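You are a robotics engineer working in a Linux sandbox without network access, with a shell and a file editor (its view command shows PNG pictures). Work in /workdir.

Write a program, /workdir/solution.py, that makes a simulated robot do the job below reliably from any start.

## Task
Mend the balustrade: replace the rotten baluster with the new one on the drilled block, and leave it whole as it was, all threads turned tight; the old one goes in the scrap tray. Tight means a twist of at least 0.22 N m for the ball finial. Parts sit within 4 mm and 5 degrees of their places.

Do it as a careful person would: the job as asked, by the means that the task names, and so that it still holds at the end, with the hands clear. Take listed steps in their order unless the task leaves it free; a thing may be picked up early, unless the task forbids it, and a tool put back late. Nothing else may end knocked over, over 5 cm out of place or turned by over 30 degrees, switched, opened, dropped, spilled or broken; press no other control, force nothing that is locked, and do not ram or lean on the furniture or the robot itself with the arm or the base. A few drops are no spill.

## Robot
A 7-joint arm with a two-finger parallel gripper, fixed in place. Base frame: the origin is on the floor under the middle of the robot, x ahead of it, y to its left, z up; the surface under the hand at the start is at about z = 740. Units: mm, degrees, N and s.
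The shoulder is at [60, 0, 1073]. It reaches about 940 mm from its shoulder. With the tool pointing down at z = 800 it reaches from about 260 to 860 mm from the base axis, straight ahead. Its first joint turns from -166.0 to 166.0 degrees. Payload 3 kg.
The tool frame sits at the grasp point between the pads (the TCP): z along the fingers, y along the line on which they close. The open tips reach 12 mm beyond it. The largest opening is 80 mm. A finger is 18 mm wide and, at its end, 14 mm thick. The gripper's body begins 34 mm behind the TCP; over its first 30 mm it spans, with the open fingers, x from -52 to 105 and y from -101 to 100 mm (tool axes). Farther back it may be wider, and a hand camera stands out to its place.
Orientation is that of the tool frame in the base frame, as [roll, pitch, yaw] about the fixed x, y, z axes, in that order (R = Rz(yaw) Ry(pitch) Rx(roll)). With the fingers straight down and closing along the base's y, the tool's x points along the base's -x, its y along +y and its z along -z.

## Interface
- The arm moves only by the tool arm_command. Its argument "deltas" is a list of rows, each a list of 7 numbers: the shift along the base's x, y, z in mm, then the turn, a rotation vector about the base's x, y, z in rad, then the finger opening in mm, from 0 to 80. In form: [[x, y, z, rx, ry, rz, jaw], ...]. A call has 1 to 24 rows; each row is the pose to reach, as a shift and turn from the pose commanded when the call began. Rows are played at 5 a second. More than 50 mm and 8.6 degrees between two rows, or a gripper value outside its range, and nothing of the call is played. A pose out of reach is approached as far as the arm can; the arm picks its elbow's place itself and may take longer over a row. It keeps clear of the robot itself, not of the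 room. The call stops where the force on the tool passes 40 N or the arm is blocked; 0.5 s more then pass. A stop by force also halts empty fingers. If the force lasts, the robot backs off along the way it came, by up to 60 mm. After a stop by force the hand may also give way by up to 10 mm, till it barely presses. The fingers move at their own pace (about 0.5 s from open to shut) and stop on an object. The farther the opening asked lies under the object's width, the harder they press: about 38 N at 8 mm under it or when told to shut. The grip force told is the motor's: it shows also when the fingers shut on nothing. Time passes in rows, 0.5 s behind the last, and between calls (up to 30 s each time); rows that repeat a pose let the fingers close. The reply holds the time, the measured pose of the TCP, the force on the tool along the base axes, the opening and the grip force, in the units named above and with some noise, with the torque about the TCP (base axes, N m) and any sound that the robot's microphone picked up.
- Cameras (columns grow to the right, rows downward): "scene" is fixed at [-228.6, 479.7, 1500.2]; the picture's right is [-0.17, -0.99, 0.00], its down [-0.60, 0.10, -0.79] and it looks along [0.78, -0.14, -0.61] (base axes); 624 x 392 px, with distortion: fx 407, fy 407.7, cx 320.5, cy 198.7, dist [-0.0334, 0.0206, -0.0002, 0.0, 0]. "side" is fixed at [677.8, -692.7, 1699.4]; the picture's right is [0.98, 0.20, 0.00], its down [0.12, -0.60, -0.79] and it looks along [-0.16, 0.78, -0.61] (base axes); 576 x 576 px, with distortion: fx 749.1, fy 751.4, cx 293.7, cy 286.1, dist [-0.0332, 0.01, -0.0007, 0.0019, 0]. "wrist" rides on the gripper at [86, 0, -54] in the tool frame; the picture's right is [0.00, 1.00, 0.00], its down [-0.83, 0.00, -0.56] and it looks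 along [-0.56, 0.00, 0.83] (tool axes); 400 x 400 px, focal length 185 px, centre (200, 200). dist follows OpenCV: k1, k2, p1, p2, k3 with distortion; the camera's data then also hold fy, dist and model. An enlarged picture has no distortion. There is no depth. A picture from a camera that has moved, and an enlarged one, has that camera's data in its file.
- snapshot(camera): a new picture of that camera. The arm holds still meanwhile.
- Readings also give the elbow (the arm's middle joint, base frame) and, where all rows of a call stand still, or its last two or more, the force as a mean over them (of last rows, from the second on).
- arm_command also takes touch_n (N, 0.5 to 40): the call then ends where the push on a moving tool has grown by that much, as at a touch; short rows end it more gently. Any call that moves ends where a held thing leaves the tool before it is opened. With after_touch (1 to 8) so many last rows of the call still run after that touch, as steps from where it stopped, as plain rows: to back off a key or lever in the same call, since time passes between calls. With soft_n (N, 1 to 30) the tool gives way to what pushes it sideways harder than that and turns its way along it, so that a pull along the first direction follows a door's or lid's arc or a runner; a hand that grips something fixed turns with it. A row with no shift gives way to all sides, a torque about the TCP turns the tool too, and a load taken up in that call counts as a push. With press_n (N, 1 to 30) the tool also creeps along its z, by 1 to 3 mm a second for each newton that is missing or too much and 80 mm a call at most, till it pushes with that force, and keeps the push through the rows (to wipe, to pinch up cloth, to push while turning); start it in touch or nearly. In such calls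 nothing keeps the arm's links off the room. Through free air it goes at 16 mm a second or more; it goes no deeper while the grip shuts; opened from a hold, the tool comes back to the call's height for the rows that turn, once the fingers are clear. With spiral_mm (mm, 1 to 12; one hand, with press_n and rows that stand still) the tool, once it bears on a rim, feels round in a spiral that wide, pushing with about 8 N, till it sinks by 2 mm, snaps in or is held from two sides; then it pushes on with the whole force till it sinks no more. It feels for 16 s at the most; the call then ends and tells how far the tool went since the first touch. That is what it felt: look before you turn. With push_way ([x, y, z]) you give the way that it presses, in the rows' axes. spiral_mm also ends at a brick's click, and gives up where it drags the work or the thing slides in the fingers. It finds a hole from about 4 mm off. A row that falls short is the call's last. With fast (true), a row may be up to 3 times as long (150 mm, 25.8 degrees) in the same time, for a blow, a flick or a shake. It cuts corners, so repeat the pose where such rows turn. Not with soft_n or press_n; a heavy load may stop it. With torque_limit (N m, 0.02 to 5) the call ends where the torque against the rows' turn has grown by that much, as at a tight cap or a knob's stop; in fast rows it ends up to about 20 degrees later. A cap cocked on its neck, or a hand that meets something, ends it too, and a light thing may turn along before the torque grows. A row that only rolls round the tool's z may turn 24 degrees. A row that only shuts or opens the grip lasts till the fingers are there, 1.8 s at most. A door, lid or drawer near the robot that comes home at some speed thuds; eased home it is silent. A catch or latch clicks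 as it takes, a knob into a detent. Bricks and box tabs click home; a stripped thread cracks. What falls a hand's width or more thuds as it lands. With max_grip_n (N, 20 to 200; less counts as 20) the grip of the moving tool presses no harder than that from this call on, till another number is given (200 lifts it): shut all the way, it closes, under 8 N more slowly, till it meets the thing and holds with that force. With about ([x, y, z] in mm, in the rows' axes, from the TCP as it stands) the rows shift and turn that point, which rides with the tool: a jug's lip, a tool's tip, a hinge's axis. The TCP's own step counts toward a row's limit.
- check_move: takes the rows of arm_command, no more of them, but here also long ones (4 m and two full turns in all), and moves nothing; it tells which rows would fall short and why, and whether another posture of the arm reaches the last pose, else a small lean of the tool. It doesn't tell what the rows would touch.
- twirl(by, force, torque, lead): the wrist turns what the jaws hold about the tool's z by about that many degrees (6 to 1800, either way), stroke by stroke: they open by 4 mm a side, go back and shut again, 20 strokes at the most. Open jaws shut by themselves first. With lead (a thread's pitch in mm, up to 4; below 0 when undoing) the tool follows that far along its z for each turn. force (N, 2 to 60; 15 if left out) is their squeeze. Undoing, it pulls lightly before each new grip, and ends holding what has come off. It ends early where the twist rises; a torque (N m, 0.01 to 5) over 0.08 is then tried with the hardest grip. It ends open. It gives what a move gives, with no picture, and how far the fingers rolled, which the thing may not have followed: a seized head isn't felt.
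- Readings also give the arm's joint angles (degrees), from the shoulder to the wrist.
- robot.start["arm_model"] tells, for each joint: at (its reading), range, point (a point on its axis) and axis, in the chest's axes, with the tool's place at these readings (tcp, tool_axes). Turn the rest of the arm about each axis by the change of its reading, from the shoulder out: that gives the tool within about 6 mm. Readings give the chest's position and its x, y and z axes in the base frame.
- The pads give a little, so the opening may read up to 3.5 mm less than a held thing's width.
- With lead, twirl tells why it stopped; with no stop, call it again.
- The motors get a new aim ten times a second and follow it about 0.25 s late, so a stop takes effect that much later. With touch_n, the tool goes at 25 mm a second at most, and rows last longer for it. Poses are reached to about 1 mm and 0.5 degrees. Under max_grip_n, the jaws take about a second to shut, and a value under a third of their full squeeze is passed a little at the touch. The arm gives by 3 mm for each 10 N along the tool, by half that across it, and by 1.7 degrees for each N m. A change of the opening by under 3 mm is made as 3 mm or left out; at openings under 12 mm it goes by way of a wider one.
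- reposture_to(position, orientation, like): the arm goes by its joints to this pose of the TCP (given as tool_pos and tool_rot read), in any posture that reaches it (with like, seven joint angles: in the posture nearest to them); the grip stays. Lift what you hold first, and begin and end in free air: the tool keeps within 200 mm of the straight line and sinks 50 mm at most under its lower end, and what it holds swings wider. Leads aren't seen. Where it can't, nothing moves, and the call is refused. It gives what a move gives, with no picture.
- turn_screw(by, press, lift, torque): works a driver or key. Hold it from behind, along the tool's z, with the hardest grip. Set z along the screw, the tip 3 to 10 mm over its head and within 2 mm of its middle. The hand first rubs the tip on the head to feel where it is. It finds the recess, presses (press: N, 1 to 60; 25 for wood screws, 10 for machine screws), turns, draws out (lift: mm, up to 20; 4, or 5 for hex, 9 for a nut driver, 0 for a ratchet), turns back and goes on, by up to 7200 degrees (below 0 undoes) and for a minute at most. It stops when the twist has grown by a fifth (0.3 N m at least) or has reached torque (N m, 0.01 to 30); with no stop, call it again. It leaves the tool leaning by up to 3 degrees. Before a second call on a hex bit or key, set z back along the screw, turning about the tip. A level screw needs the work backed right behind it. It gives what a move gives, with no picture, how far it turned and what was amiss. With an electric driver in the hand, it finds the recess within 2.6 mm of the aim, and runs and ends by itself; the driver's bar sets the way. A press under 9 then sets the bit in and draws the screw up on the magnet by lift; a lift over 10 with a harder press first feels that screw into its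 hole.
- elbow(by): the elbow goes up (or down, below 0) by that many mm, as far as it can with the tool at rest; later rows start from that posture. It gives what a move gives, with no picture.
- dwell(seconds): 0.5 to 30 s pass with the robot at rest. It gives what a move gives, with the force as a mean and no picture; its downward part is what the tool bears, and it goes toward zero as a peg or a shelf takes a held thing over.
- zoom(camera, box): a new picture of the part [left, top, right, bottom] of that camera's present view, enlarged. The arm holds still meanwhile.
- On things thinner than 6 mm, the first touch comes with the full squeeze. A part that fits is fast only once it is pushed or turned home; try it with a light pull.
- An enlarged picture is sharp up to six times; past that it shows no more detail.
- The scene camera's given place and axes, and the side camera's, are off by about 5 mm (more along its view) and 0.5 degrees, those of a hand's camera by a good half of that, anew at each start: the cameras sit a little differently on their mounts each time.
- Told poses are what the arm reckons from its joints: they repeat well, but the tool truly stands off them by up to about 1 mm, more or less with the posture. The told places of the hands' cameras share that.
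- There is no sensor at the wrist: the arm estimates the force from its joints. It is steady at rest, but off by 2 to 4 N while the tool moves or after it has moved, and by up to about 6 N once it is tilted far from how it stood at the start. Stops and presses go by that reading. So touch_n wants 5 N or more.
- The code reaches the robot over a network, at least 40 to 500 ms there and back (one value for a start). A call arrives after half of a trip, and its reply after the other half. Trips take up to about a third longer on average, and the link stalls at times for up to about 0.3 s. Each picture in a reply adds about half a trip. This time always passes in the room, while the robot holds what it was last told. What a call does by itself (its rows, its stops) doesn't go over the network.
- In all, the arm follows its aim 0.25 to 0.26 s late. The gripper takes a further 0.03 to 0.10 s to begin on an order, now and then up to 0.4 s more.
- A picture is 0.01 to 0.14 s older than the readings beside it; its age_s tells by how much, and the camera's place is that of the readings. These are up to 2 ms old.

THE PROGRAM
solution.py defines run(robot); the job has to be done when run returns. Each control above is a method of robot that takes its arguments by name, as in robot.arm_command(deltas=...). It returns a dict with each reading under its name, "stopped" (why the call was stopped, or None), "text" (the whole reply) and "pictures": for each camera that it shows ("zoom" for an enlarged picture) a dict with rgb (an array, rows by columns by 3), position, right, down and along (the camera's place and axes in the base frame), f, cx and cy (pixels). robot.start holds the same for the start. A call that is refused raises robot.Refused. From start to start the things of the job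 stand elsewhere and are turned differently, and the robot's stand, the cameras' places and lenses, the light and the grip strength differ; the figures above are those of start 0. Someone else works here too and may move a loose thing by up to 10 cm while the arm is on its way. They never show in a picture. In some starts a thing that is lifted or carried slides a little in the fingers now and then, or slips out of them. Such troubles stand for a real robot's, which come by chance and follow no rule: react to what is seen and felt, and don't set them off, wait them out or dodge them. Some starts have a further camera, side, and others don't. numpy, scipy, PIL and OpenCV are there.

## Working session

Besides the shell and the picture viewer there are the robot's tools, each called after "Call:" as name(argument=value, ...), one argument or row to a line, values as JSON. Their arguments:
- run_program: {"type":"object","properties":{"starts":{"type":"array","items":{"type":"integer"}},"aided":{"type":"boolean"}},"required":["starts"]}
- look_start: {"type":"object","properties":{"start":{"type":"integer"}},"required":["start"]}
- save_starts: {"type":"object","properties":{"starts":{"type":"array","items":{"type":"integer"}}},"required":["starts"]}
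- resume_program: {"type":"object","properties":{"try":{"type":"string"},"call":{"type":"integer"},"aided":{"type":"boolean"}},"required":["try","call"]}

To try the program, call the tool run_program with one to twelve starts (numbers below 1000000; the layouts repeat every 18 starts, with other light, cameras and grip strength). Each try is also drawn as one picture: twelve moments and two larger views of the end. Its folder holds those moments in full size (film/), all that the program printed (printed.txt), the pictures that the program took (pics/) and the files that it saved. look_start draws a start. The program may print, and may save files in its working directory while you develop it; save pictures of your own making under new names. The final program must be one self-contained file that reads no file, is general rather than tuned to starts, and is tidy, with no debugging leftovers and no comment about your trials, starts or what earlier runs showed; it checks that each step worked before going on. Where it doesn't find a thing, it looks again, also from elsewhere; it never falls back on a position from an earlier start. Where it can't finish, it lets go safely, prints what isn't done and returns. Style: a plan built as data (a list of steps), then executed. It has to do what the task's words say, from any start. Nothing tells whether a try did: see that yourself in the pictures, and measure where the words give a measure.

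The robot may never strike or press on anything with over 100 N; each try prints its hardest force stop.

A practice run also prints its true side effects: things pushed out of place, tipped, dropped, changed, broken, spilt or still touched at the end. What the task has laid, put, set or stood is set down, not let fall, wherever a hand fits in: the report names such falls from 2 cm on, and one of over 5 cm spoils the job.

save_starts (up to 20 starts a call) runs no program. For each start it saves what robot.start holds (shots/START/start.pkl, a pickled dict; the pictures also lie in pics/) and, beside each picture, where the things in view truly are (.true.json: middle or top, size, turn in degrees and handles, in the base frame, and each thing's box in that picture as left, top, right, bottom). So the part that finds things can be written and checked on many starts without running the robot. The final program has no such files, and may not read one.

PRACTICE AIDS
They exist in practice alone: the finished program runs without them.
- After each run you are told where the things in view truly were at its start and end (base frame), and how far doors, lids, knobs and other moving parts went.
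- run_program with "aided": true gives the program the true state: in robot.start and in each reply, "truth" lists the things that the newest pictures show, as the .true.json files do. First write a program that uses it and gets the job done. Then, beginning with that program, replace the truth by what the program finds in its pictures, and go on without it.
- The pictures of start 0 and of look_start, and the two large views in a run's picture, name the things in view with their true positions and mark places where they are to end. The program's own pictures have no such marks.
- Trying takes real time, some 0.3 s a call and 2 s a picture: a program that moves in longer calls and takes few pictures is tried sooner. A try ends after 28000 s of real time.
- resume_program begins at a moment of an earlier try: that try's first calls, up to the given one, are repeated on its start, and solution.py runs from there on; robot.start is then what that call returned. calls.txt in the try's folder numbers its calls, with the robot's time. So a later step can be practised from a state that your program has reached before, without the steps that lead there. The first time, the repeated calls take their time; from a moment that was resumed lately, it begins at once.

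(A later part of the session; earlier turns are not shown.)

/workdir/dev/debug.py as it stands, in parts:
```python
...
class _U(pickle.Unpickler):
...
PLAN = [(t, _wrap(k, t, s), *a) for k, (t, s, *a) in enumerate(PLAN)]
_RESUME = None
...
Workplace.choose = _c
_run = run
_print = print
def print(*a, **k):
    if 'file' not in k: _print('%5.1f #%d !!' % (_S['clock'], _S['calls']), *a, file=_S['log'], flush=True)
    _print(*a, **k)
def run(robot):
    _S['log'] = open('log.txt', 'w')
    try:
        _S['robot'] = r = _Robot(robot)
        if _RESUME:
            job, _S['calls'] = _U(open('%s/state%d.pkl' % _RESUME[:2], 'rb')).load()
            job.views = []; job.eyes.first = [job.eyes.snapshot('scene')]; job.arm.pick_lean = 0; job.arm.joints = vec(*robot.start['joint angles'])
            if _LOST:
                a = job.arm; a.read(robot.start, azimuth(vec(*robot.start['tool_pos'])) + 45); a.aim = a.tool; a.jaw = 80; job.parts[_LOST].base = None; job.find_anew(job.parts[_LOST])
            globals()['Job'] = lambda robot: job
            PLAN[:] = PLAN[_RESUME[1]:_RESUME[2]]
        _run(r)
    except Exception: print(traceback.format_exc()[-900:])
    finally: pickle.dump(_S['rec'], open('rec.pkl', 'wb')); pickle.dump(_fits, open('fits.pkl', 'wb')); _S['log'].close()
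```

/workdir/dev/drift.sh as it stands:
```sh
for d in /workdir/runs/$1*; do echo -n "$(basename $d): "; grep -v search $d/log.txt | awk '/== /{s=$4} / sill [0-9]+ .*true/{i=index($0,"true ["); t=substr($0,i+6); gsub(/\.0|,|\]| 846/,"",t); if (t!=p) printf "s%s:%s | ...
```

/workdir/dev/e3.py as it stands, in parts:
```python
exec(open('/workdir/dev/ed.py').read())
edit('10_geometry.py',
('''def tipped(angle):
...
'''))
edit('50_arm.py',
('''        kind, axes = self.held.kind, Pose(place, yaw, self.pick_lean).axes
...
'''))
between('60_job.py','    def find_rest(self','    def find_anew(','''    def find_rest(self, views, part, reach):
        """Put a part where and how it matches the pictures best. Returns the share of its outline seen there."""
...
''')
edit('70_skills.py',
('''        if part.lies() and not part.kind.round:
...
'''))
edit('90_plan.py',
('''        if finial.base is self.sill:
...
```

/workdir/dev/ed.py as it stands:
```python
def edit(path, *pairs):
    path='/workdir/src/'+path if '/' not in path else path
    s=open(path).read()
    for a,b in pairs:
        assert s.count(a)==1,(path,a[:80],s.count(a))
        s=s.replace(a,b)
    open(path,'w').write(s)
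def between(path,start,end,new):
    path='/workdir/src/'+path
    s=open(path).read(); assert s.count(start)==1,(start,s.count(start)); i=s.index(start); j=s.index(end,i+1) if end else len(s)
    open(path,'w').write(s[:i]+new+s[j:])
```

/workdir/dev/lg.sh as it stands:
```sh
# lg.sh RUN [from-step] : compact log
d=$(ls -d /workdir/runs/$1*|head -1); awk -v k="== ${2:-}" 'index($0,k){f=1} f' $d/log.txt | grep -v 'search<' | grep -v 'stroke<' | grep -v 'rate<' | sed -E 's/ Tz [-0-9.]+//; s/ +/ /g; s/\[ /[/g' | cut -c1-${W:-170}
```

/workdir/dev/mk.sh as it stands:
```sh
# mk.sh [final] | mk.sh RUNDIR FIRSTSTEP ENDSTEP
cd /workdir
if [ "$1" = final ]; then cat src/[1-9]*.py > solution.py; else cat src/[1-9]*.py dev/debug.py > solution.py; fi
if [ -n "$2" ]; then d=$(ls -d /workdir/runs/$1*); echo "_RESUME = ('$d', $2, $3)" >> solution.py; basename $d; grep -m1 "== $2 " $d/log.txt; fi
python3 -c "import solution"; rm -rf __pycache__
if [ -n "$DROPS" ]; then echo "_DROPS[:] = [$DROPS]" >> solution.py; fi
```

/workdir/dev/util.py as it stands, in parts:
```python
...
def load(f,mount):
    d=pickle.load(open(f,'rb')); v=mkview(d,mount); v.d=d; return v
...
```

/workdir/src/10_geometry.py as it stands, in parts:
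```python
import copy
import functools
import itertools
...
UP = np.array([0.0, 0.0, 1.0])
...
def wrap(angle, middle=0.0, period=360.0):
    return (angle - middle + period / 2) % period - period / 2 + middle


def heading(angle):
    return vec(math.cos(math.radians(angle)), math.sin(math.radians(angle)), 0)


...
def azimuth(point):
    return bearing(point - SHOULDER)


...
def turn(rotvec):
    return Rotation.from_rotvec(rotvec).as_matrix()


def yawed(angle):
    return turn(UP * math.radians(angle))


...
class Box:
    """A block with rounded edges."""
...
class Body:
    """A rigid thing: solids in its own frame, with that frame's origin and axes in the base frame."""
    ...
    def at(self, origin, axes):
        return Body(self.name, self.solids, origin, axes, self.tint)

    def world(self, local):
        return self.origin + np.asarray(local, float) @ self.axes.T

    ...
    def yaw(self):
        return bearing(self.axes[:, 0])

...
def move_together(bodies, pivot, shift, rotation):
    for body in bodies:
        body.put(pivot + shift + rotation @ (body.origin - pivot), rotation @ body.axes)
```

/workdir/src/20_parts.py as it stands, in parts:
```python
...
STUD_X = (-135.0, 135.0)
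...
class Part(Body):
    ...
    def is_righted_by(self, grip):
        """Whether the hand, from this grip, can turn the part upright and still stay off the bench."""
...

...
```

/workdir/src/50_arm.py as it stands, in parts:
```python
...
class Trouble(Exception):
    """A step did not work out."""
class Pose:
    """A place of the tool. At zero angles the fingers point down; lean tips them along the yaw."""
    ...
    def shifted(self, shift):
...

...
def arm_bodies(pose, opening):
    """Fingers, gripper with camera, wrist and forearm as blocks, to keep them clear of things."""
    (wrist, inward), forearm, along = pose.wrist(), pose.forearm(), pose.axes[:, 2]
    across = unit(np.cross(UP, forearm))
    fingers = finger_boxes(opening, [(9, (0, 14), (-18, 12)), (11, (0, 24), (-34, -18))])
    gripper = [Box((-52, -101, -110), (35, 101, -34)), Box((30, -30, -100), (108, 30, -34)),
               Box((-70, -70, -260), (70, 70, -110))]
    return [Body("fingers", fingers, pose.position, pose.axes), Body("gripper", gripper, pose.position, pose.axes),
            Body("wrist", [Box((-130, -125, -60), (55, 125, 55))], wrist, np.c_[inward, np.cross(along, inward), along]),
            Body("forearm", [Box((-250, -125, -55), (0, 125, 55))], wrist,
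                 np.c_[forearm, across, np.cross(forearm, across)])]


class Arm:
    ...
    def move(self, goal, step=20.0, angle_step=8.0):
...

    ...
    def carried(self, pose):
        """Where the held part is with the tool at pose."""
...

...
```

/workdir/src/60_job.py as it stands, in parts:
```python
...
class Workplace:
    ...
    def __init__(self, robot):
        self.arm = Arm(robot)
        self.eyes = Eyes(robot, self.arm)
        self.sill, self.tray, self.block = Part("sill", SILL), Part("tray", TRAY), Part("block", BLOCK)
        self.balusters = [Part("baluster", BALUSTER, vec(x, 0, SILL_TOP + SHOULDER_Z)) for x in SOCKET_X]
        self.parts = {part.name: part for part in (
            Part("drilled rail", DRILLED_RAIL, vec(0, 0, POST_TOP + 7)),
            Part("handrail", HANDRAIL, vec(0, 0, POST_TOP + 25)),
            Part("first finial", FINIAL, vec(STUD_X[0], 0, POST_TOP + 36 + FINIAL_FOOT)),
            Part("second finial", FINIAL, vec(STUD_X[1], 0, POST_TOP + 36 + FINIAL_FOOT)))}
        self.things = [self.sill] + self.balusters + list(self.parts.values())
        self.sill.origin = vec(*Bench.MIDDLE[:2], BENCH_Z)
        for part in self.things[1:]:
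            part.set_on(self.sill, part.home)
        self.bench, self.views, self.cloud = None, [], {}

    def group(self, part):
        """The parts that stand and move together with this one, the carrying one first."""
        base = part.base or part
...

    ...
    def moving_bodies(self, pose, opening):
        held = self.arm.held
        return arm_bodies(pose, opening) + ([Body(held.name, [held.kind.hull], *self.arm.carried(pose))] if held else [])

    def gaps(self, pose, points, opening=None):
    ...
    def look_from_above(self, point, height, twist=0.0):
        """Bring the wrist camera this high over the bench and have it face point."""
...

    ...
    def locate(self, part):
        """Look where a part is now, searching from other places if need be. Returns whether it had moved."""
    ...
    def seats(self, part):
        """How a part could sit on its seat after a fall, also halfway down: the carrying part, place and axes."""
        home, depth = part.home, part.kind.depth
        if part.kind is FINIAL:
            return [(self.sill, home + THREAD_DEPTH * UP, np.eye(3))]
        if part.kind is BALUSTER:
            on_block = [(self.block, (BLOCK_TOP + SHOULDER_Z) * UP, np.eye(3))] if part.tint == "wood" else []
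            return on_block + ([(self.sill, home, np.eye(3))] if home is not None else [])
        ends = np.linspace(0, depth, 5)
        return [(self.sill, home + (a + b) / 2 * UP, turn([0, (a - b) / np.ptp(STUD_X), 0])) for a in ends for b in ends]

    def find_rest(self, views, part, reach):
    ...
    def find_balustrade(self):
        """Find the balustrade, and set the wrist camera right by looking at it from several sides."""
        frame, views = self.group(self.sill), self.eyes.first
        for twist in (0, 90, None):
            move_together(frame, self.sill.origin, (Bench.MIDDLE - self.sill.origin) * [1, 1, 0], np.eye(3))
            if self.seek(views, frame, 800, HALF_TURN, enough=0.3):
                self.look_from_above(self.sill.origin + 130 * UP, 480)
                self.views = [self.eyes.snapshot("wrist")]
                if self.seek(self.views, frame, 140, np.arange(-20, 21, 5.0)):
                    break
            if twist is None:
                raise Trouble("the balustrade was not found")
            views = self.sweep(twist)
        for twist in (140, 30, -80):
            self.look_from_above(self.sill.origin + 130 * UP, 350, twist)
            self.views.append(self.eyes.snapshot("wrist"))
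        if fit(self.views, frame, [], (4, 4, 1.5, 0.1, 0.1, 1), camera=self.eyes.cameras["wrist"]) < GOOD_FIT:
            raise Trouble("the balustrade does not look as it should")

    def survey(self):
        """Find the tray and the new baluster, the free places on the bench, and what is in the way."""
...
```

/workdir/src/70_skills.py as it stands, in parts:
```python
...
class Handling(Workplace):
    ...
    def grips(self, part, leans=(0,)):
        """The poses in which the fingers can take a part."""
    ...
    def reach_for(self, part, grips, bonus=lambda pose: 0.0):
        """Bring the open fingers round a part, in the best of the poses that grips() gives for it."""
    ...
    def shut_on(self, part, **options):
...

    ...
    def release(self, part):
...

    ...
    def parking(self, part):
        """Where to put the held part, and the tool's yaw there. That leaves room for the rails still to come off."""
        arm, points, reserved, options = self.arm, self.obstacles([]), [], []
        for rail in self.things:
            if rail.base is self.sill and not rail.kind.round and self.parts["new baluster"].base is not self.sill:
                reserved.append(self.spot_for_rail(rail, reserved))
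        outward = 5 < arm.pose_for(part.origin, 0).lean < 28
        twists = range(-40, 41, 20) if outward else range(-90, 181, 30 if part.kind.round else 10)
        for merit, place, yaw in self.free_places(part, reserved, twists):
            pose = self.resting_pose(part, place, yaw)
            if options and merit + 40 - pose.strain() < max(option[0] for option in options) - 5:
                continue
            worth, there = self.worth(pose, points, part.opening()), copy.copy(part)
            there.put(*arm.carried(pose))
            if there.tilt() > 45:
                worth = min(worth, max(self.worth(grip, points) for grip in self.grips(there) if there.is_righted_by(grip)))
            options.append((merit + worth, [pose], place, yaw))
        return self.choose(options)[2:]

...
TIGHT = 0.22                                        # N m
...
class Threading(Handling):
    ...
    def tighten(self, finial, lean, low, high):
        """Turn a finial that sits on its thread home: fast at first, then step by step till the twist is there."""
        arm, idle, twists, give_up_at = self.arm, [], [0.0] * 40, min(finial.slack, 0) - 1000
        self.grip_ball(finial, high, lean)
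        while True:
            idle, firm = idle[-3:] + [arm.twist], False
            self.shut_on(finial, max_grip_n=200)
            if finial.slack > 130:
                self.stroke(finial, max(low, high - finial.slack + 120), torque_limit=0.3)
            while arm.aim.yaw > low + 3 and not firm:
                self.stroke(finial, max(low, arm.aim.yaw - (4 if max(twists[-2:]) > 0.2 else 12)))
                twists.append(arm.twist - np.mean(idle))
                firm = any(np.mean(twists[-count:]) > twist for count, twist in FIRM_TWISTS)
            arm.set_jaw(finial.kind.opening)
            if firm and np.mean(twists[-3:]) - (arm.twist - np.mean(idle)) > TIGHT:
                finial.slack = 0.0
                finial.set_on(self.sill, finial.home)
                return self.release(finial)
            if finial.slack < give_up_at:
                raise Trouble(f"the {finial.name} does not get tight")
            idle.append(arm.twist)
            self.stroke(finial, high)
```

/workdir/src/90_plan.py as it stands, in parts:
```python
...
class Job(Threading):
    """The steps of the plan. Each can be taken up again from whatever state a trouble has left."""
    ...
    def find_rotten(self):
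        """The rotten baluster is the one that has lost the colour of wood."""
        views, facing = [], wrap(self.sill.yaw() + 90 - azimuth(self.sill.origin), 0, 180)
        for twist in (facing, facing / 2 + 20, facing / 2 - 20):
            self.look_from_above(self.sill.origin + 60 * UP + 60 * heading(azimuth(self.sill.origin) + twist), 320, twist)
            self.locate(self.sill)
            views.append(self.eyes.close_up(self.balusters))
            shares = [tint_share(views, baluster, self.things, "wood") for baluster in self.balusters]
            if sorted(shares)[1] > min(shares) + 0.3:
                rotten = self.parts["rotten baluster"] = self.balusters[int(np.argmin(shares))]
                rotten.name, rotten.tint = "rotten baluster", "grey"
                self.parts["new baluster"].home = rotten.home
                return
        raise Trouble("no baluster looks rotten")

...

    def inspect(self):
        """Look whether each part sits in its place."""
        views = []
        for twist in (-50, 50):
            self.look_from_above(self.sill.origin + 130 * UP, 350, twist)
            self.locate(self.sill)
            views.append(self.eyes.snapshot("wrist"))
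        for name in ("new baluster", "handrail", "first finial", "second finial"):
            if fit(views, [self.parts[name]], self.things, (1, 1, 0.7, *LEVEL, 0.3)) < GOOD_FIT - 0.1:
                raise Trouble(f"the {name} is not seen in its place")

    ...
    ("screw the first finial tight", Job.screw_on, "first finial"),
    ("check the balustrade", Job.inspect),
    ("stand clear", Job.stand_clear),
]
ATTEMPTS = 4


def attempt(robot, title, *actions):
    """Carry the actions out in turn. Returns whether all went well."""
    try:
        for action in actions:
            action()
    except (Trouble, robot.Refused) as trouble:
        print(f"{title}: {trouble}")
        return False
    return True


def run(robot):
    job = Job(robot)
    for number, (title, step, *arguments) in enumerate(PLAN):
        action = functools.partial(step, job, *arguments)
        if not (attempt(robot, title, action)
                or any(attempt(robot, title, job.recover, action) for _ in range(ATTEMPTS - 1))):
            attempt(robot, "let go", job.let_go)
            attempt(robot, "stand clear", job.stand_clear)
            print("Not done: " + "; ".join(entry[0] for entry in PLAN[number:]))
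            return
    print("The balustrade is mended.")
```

```bash
cd /workdir && sh dev/drift.sh 037; sh dev/drift.sh 034; cat runs/037_start48/log.txt | grep choose | awk '{print $4, $5}' | tr '\n' ';'; echo; for d in runs/037* runs/034* runs/033*; do echo -n "$d "; grep 'choose reach_for' $d/log.txt | awk '{print $5}' | sort -n | head -3 | tr '\n' ' '; echo; done
```

```text
037_start32: s0:536 243 4 0 | s3:537 243 4 0 | s4:538 244 4 0 | s12:539 244 4 0 | s12:539 243 4 0 | s13:540 243 4 0 | 
037_start37: s0:782 310 -61 0 | s3:783 310 -61 0 | s4:784 310 -61 0 | 
037_start46: s0:803 238 -71 0 | s3:804 238 -71 0 | s4:803 239 -72 0 | s11:804 239 -72 0 | s12:805 238 -72 0 | s13:805 236 -72 0 | 
037_start47: s0:670 -227 -46 0 | s3:671 -229 -46 0 | s4:672 -229 -46 0 | s5:671 -229 -46 0 | s11:672 -229 -46 0 | s11:670 -229 -46 0 | s12:671 -230 -46 0 | s12:670 -231 -46 0 | s13:672 -233 -47 0 | 
037_start48: s0:516 411 -75 0 | s3:516 413 -75 0 | s4:514 414 -76 0 | s10:514 414 -75 0 | s11:513 415 -76 0 | s12:512 417 -77 0 | s13:512 418 -77 0 | 
037_start50: s0:536 243 4 0 | s3:536 244 4 0 | s11:537 244 4 0 | s11:536 245 5 0 | s12:536 245 4 0 | s12:535 245 4 0 | s13:534 245 3 0 | 
034_start19: s0:782 310 -61 0 | s3:783 311 -61 0 | 
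034_start21: s0:467 552 -32 0 | s2:466 551 -32 0 | s4:465 551 -32 0 | s4:465 550 -32 0 | s4:465 549 -33 0 | s4:466 548 -34 0 | 
034_start24: s0:692 330 -16 0 | s2:693 328 -16 0 | 
034_start28: s0:803 238 -71 0 | s2:804 238 -71 0 | s4:803 237 -71 0 | s4:803 238 -71 0 | 
034_start29: s0:670 -227 -46 0 | s3:670 -228 -46 0 | s4:671 -229 -46 0 | s5:670 -229 -46 0 | s6:670 -229 -47 0 | s11:668 -229 -46 0 | s12:669 -230 -46 0 | s12:668 -232 -46 0 | s13:667 -231 -48 0 | 
034_start32: s0:536 243 4 0 | s2:537 244 4 0 | s3:538 246 4 0 | s3:539 246 5 0 | s5:540 246 5 0 | 

runs/037_start32 
runs/037_start37 
runs/037_start46 
runs/037_start47 
runs/037_start48 
runs/037_start50 
runs/034_start19 
runs/034_start21 
runs/034_start24 
runs/034_start28 
runs/034_start29 
runs/034_start32 
runs/033_start19 
runs/033_start21 
runs/033_start24 
runs/033_start28 
runs/033_start29 
runs/033_start32 
```

```bash
cd /workdir && ls runs/037_start48; cat runs/037_start48/*.txt | grep -v '^ *[0-9.]* #' | head -5 | cut -c1-300; grep -n 'sill [0-9]* .*true' runs/037_start48/log.txt | cut -c1-200 | head -60
```

```text
calls.txt
film
film.png
fits.pkl
log.txt
pics
printed.txt
rec.pkl
solution.py
state10.pkl
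state11.pkl
state12.pkl
state13.pkl
state14.pkl
state2.pkl
state3.pkl
state4.pkl
state5.pkl
state6.pkl
state7.pkl
state8.pkl
state9.pkl
1 7.2 s arm_command
2 7.5 s snapshot
3 12.9 s arm_command
4 13.2 s snapshot
5 17.0 s arm_command
11:  7.2 #2 fit8 search<seek v3 sill 9 0.70 [517.7 417.  740. ] yaw 104.8 tilt 0.0 d [3.5 2.  0. ] true [516.0, 411.0, 846.0] -75.0 0
12:  7.2 #2 fit9 search<seek v3 sill 9 0.38 [511.2 442.6 740. ] yaw 104.7 tilt 0.0 d [ 3.  -5.3  0. ] true [516.0, 411.0, 846.0] -75.0 0
13:  7.2 #2 fit10 search<seek v3 sill 9 0.32 [508.4 497.3 740. ] yaw 97.3 tilt 0.0 d [9.2 4.4 0. ] true [516.0, 411.0, 846.0] -75.0 0
14:  7.2 #2 fit11 search<seek v3 sill 9 0.29 [499.6 532.6 740. ] yaw 97.4 tilt 0.0 d [-14.5  -2.3   0. ] true [516.0, 411.0, 846.0] -75.0 0
15:  7.2 #2 fit12 search<seek v3 sill 9 0.33 [495.8 521.8 740. ] yaw 98.9 tilt 0.0 d [  8.6 -10.2   0. ] true [516.0, 411.0, 846.0] -75.0 0
16:  7.2 #2 fit13 search<seek v3 sill 9 0.27 [532.1 391.3 740. ] yaw 115.5 tilt 0.0 d [15.   6.4  0. ] true [516.0, 411.0, 846.0] -75.0 0
17:  7.2 #2 fit14 search<seek v3 sill 9 0.32 [491.6 422.6 740. ] yaw 93.3 tilt 0.0 d [1.4 1.7 0. ] true [516.0, 411.0, 846.0] -75.0 0
18:  7.2 #2 fit15 search<seek v3 sill 9 0.22 [560.1 420.8 740. ] yaw 87.0 tilt 0.0 d [-5.1 -3.1  0. ] true [516.0, 411.0, 846.0] -75.0 0
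22: 21.1 #8 fit16 find_balustrade<f v6 sill 9 0.82 [515.7 413.5 740.5] yaw 104.7 tilt 0.1 d [-2.  -3.4  0.5] true [516.0, 411.0, 846.0] -75.0 0
41: 48.4 #19 fit27 confirm<locate v11 sill 9 0.88 [515.9 413.3 740.7] yaw 104.9 tilt 0.1 d [ 0.2 -0.3  0.2] true [516.0, 411.0, 846.0] -75.0 0
101:170.5 #78 fit31 confirm<locate v14 sill 8 0.92 [514.7 414.7 740.9] yaw 104.5 tilt 0.1 d [-1.1  1.4  0.2] true [516.0, 413.0, 846.0] -75.0 0
160:296.8 #137 fit35 confirm<locate v17 sill 7 0.92 [514.4 415.7 740.3] yaw 104.4 tilt 0.1 d [-0.3  1.1 -0.6] true [514.0, 414.0, 846.0] -76.0 0
176:327.5 #153 fit39 confirm<locate v20 sill 6 0.90 [514.3 415.5 740.2] yaw 104.4 tilt 0.1 d [-0.1 -0.2 -0.2] true [514.0, 414.0, 846.0] -76.0 0
193:363.3 #169 fit43 confirm<locate v23 sill 5 0.83 [513.7 415.9 740.3] yaw 104.4 tilt 0.1 d [-0.6  0.3  0.1] true [514.0, 414.0, 846.0] -76.0 0
196:366.9 #173 fit44 confirm<locate v25 sill 5 0.88 [513.7 415.7 739.6] yaw 104.4 tilt 0.1 d [ 0.  -0.2 -0.7] true [514.0, 414.0, 846.0] -76.0 0
230:434.9 #208 fit54 confirm<locate v34 sill 4 0.90 [514.  415.7 739.8] yaw 104.4 tilt 0.1 d [0.3 0.1 0.2] true [514.0, 414.0, 846.0] -76.0 0
251:471.8 #229 fit60 confirm<locate v40 sill 5 0.82 [513.8 415.8 740.4] yaw 104.3 tilt 0.1 d [-0.1  0.2  0.7] true [514.0, 414.0, 846.0] -76.0 0
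272:514.4 #250 fit66 confirm<locate v46 sill 6 0.84 [513.9 416.3 740.8] yaw 104.5 tilt 0.1 d [-0.   0.3  0.2] true [514.0, 414.0, 846.0] -75.0 0
295:566.5 #273 fit72 confirm<locate v52 sill 7 0.86 [513.5 416.2 740.2] yaw 104.6 tilt 0.1 d [-0.3 -0.1 -0.5] true [514.0, 414.0, 846.0] -75.0 0
309:595.0 #287 fit75 confirm<locate v55 sill 8 0.83 [512.6 416.8 740.3] yaw 103.7 tilt 0.1 d [-1.3  1.2  0.1] true [513.0, 415.0, 846.0] -76.0 0
371:711.2 #348 fit80 confirm<locate v59 sill 8 0.87 [512.1 418.6 740.2] yaw 103.3 tilt 0.1 d [-0.5  1.8 -0.1] true [512.0, 417.0, 846.0] -77.0 0
387:744.9 #364 fit83 confirm<locate v62 sill 9 0.83 [512.4 418.7 740.6] yaw 103.2 tilt 0.1 d [0.7 0.6 0.3] true [512.0, 417.0, 846.0] -77.0 0
435:833.6 #410 fit86 confirm<locate v64 sill 9 0.87 [511.1 419.5 740.4] yaw 103.4 tilt 0.1 d [-1.2  0.8 -0.1] true [512.0, 418.0, 846.0] -77.0 0
437:838.0 #413 fit87 confirm<locate v66 sill 9 0.88 [511.5 420.2 740.3] yaw 103.4 tilt 0.1 d [ 0.4  0.7 -0.1] true [512.0, 418.0, 846.0] -77.0 0
```

```bash
cd /workdir && cp -r src dev/src_v3 && cat > /tmp/e.py <<'EOF'
import sys; sys.path.insert(0,'/workdir/dev')
from ed import *
edit('10_geometry.py', ('import copy\n', '''"""Mends a balustrade: takes it apart, swaps its rotten baluster for the new one and screws it together again.

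Each thing is found by fitting a model of its outline to the pictures. The steps stand in PLAN, at the end.
"""
import copy
'''))
edit('50_arm.py', ('''            Body("wrist", [Box((-130, -125, -60), (55, 125, 55))], wrist, np.c_[inward, np.cross(along, inward), along]),
''','''            Body("wrist", [Box((-130, -125, -60), (55, 125, 55))], wrist,
                 np.c_[inward, np.cross(along, inward), along]),
'''))
edit('60_job.py', ('''        held = self.arm.held
        return arm_bodies(pose, opening) + ([Body(held.name, [held.kind.hull], *self.arm.carried(pose))] if held else [])
''','''        held, bodies = self.arm.held, arm_bodies(pose, opening)
        return bodies + ([Body(held.name, [held.kind.hull], *self.arm.carried(pose))] if held else [])
'''),
('''        ends = np.linspace(0, depth, 5)
        return [(self.sill, home + (a + b) / 2 * UP, turn([0, (a - b) / np.ptp(STUD_X), 0])) for a in ends for b in ends]
''','''        ends = itertools.product(np.linspace(0, depth, 5), repeat=2)
        return [(self.sill, home + (a + b) / 2 * UP, turn([0, (a - b) / np.ptp(STUD_X), 0])) for a, b in ends]
'''),
('''        self.bench, self.views, self.cloud = None, [], {}
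''','''        self.bench, self.first_stand, self.views, self.cloud = None, None, [], {}
'''),
('''            raise Trouble("the balustrade does not look as it should")
''','''            raise Trouble("the balustrade does not look as it should")
        self.first_stand = self.sill.at(*self.sill.pose())
'''))
edit('70_skills.py', ('''                worth = min(worth, max(self.worth(grip, points) for grip in self.grips(there) if there.is_righted_by(grip)))
''','''                regrips = [self.worth(grip, points) for grip in self.grips(there) if there.is_righted_by(grip)]
                worth = min(worth, max(regrips, default=-100))
'''),
('''            if firm and np.mean(twists[-3:]) - (arm.twist - np.mean(idle)) > TIGHT:
                finial.slack = 0.0
''','''            if firm and np.mean(twists[-3:]) - (arm.twist - np.mean(idle)) > TIGHT:
                print(f"The {finial.name} is tight at {np.mean(twists[-2:]):.2f} N m.")
                finial.slack = 0.0
'''))
edit('90_plan.py', ('''            self.look_from_above(self.sill.origin + 60 * UP + 60 * heading(azimuth(self.sill.origin) + twist), 320, twist)
''','''            behind = self.sill.origin + 60 * heading(azimuth(self.sill.origin) + twist)
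            self.look_from_above(behind + 60 * UP, 320, twist)
'''),
('''    def inspect(self):
''','''    def set_straight(self):
        """Turning the finials nudges the whole balustrade: ease it up by the handrail and back to where it stood."""
        arm, sill, rail, first = self.arm, self.sill, self.parts["handrail"], self.first_stand
        studs = [(x, 0, 0) for x in STUD_X]
        for _ in range(3):
            self.look_from_above(sill.origin + 130 * UP, 350)
            self.locate(sill)
            if not 2.5 < np.linalg.norm((sill.world(studs) - first.world(studs))[:, :2], axis=1).max() < 30:
                return
            self.reach_for(rail, lambda: self.grips(rail))
            self.shut_on(rail, max_grip_n=200)
            start, shift, angle = arm.aim, (first.origin - sill.origin) * [1, 1, 0], wrap(first.yaw() - sill.yaw())
            goal = Pose(start.position + shift, start.yaw + angle, start.lean, start.roll)
            for pose in (start.shifted(7 * UP), goal.shifted(7 * UP), goal):
                arm.move(pose, step=1.5, angle_step=0.5)
            move_together(self.group(sill), sill.origin, shift, yawed(angle))
            self.release(rail)

    def inspect(self):
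'''),
('''    ("check the balustrade", Job.inspect),
''','''    ("set the balustrade straight", Job.set_straight),
    ("check the balustrade", Job.inspect),
'''),
('''def attempt(robot, title, *actions):''','''def attempt(title, *actions):'''),
('''    except (Trouble, robot.Refused) as trouble:
''','''    except Exception as trouble:    # whatever it was, the hand still has to let go safely
'''),
('''        if not (attempt(robot, title, action)
                or any(attempt(robot, title, job.recover, action) for _ in range(ATTEMPTS - 1))):
            attempt(robot, "let go", job.let_go)
            attempt(robot, "stand clear", job.stand_clear)
''','''        if not (attempt(title, action) or any(attempt(title, job.recover, action) for _ in range(RETRIES))):
            attempt("let go", job.let_go)
            attempt("stand clear", job.stand_clear)
'''),
('ATTEMPTS = 4','RETRIES = 3'))
edit('/workdir/dev/debug.py', ('''_run = run
''','''_attempt = attempt
def attempt(title, *actions):
    def guard(a):
        def g():
            try: a()
            except Trouble: raise
            except Exception: print(traceback.format_exc()[-900:]); raise
        return g
    return _attempt(title, *map(guard, actions))
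_run = run
'''),
('''            if _LOST:
''','''            if not getattr(job, 'first_stand', None): job.first_stand = _U(open('%s/state2.pkl' % _RESUME[0], 'rb')).load()[0].sill
            if _LOST:
'''))
EOF
python3 /tmp/e.py && awk 'length>120{print FILENAME": "FNR}' src/*.py; sh dev/mk.sh 037_start48 13 16
```

```text
037_start48
829.7 #408 == 13 check the balustrade
```

Call:
resume_program(
  try="037_start48",
  call=408,
  aided=true,
)

```text
start 48: the program ran to its end; ended at 866 s after 25 calls; force stops 0; side effects: none; picture: runs/044_start48/film.png
truly, at the start (base frame, mm): balustrade sill middle [516.0, 411.0, 846.0], turned -75.0 degrees; baluster middle [495.0, 490.0, 841.0], turned -75.0 degrees; baluster middle [721.0, 227.0, 829.0], turned -67.0 degrees; baluster middle [523.0, 385.0, 841.0], turned -75.0 degrees; baluster middle [537.0, 333.0, 841.0], turned -75.0 degrees; drilled rail middle [516.0, 411.0, 913.0], turned -75.0 degrees; handrail middle [516.0, 411.0, 931.0], turned -75.0 degrees; ball finial middle [481.0, 542.0, 965.0], turned -75.0 degrees; ball finial middle [551.0, 281.0, 965.0], turned -75.0 degrees; rotten baluster middle [509.0, 437.0, 841.0], turned -75.0 degrees; scrap tray top [289.0, 571.0, 744.0], turned -45.0 degrees
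truly, at the end (base frame, mm): balustrade sill middle [517.0, 411.0, 846.0], turned -75.0 degrees; baluster middle [497.0, 489.0, 841.0], turned -76.0 degrees; baluster middle [510.0, 437.0, 841.0], turned -12.0 degrees; baluster middle [524.0, 385.0, 841.0], turned -76.0 degrees; baluster middle [537.0, 332.0, 841.0], turned -76.0 degrees; drilled rail middle [517.0, 411.0, 913.0], turned -75.0 degrees; handrail middle [517.0, 411.0, 931.0], turned -75.0 degrees; ball finial middle [483.0, 542.0, 965.0], turned 128.0 degrees; ball finial middle [551.0, 280.0, 965.0], turned 123.0 degrees; rotten baluster middle [282.0, 569.0, 757.0], turned 135.0 degrees; scrap tray top [289.0, 571.0, 744.0], turned -45.0 degrees
The balustrade is mended.
```

```bash
cd /workdir && W=200 sh dev/lg.sh 044
```

```text
 0.0 #409 == 13 set the balustrade straight
832.4 #410 hop<travel<look_from_above 7 [471.6 381.8 1090.3] F [-0.2 1.8 0.5] w 52.2 J 38 6 4 106 0 75 0 sw 0
832.4 #411 fit0 confirm<locate v1 sill 9 0.86 [511.2 419.6 740.6] yaw 103.5 tilt 0.1 d [-1.1 0.9 0. ] true [512.0, 418.0, 846.0] -77.0 0
832.4 #412 choose reach_for 10 [103.5 0.1 -0.1]
835.8 #413 hop<travel<reach_for 8 [522.7 371.1 1086.2] F [-3.9 2.7 0.6] w 74.2 J 33 7 5 107 0 65 -64 sw 0
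835.8 #414 fit1 confirm<locate v2 sill 9 0.85 [511.4 420.5 740.3] yaw 103.5 tilt 0.1 d [0.1 1. -0.3] true [512.0, 418.0, 846.0] -77.0 0
835.8 #414 fit2 confirm<locate v2 handrail 1 0.88 [511.1 420.6 931.3] yaw 103.6 tilt 0.0 d [-0.1 0.3 -0. ] true [512.0, 419.0, 931.0] -76.0 0
838.5 #415 hop<reach_for<set_straight 6 [510.7 421.2 978.5] F [-1.4 0.5 1.2] w 74.2 J 40 17 3 109 -1 53 -59 sw 0
841.5 #416 reach_for<set_straight<f 9 {'touch_n': 8} [511.1 420.6 935.4] F [-2.7 1.6 -0.3] w 74.2 J 40 20 3 111 -1 47 -59 sw -1
841.5 #417 fit3 confirm<reach_for v3 handrail 1 0.80 [510.5 420.4 931.4] yaw 103.5 tilt 0.1 d [-0.7 -0.2 0. ] true [512.0, 419.0, 931.0] -76.0 0
843.0 #418 move<reach_for<set_straight 1 [511.1 420.6 935.6] F [-2.8 1.4 -0.3] w 74.2 J 40 20 3 111 -1 47 -59 sw -1
844.2 #419 shut_on<set_straight<f 1 {'max_grip_n': 200} [510.8 420.9 935.5] F [0.1 0.8 0.5] w 49.9 J 39 20 3 111 -1 47 -59 sw -1
846.0 #420 move<set_straight<f 5 [510.5 420.2 937.2] F [-2.9 1.7 -13.9] w 49.9 J 39 20 3 111 -1 47 -59 sw -1
848.0 #421 move<set_straight<f 6 [514.7 413.8 942.2] F [-3.8 1.2 -15.1] w 49.9 J 39 19 3 111 -1 48 -61 sw -1
849.9 #422 move<set_straight<f 5 [515.1 413.8 936. ] F [-1.7 2. -13.4] w 49.9 J 39 20 3 112 -1 47 -61 sw -1
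851.1 #423 let_go<release<set_straight 1 [515.2 414. 936.5] F [-1.9 1.4 1. ] w 73.9 J 39 20 3 112 -1 47 -61 sw -1
852.7 #424 move<release<set_straight 4 [514.8 413.5 981.1] F [-2.2 0.5 -0.7] w 73.9 J 38 16 3 110 -1 53 -61 sw -1
855.1 #425 hop<travel<look_from_above 8 [474.6 376.9 1091. ] F [-2.7 1.2 -1.2] w 73.9 J 42 6 0 106 0 75 0 sw 0
855.1 #426 fit4 confirm<locate v4 sill 9 0.89 [516.4 412.8 740.6] yaw 104.6 tilt 0.1 d [0.6 -0.7 0.2] true [517.0, 411.0, 846.0] -75.0 0
855.1 #426 == 14 check the balustrade
857.9 #427 hop<travel<look_from_above 7 [461.8 420.9 1090.6] F [-1.7 0.4 0. ] w 73.9 J 44 8 0 104 6 72 50 sw 0
857.9 #428 fit5 confirm<locate v5 sill 9 0.89 [516.4 412.5 740.8] yaw 104.5 tilt 0.1 d [0. -0.3 0.2] true [517.0, 411.0, 846.0] -75.0 0
862.4 #430 hop<travel<look_from_above 13 [518.9 357.5 1091.1] F [-2.8 1.5 0.1] w 73.9 J 36 7 3 104 -7 72 -49 sw 0
862.4 #431 fit6 confirm<locate v7 sill 9 0.84 [517. 413.4 740.5] yaw 104.6 tilt 0.1 d [0.6 0.8 -0.2] true [517.0, 411.0, 846.0] -75.0 0
862.4 #432 fit7 inspect<f v8 new baluster 1 0.69 [509.7 438.7 841.4] yaw 104.6 tilt 0.0 d [-0.5 -0.7 -0.1] true [510.0, 437.0, 841.0] -12.0 0
862.4 #432 fit8 inspect<f v8 handrail 1 0.93 [516.4 413.3 930.9] yaw 104.8 tilt 0.2 d [0.3 0.1 -0.6] true [517.0, 411.0, 931.0] -75.0 0
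862.4 #432 fit9 inspect<f v8 first finial 1 0.81 [549.8 282. 971. ] yaw 104.6 tilt 0.1 d [-0.9 -0.5 -0. ] true [551.0, 280.0, 965.0] 123.0 0
862.4 #432 fit10 inspect<f v8 second finial 1 0.84 [482.9 543.5 971.1] yaw 104.6 tilt 0.1 d [-0.1 -0.3 -0.2] true [483.0, 542.0, 965.0] 128.0 0
862.4 #432 == 15 stand clear
866.3 #433 hop<travel<look_from_above 9 [404.4 269.2 1190.2] F [-1.7 1. -1. ] w 73.9 J 39 -17 0 118 0 87 0 sw 0
866.3 #433 !! The balustrade is mended.
```

```bash
cd /workdir && python3 - <<'EOF'
import sys; sys.path.insert(0,'/workdir/dev')
from ed import *
edit('90_plan.py', ("(start.shifted(7 * UP), goal.shifted(7 * UP), goal):","(start.shifted(6 * UP), goal.shifted(6 * UP), goal.shifted(-1.5 * UP)):"))
EOF
sh dev/mk.sh; nproc
```

```text
2
```

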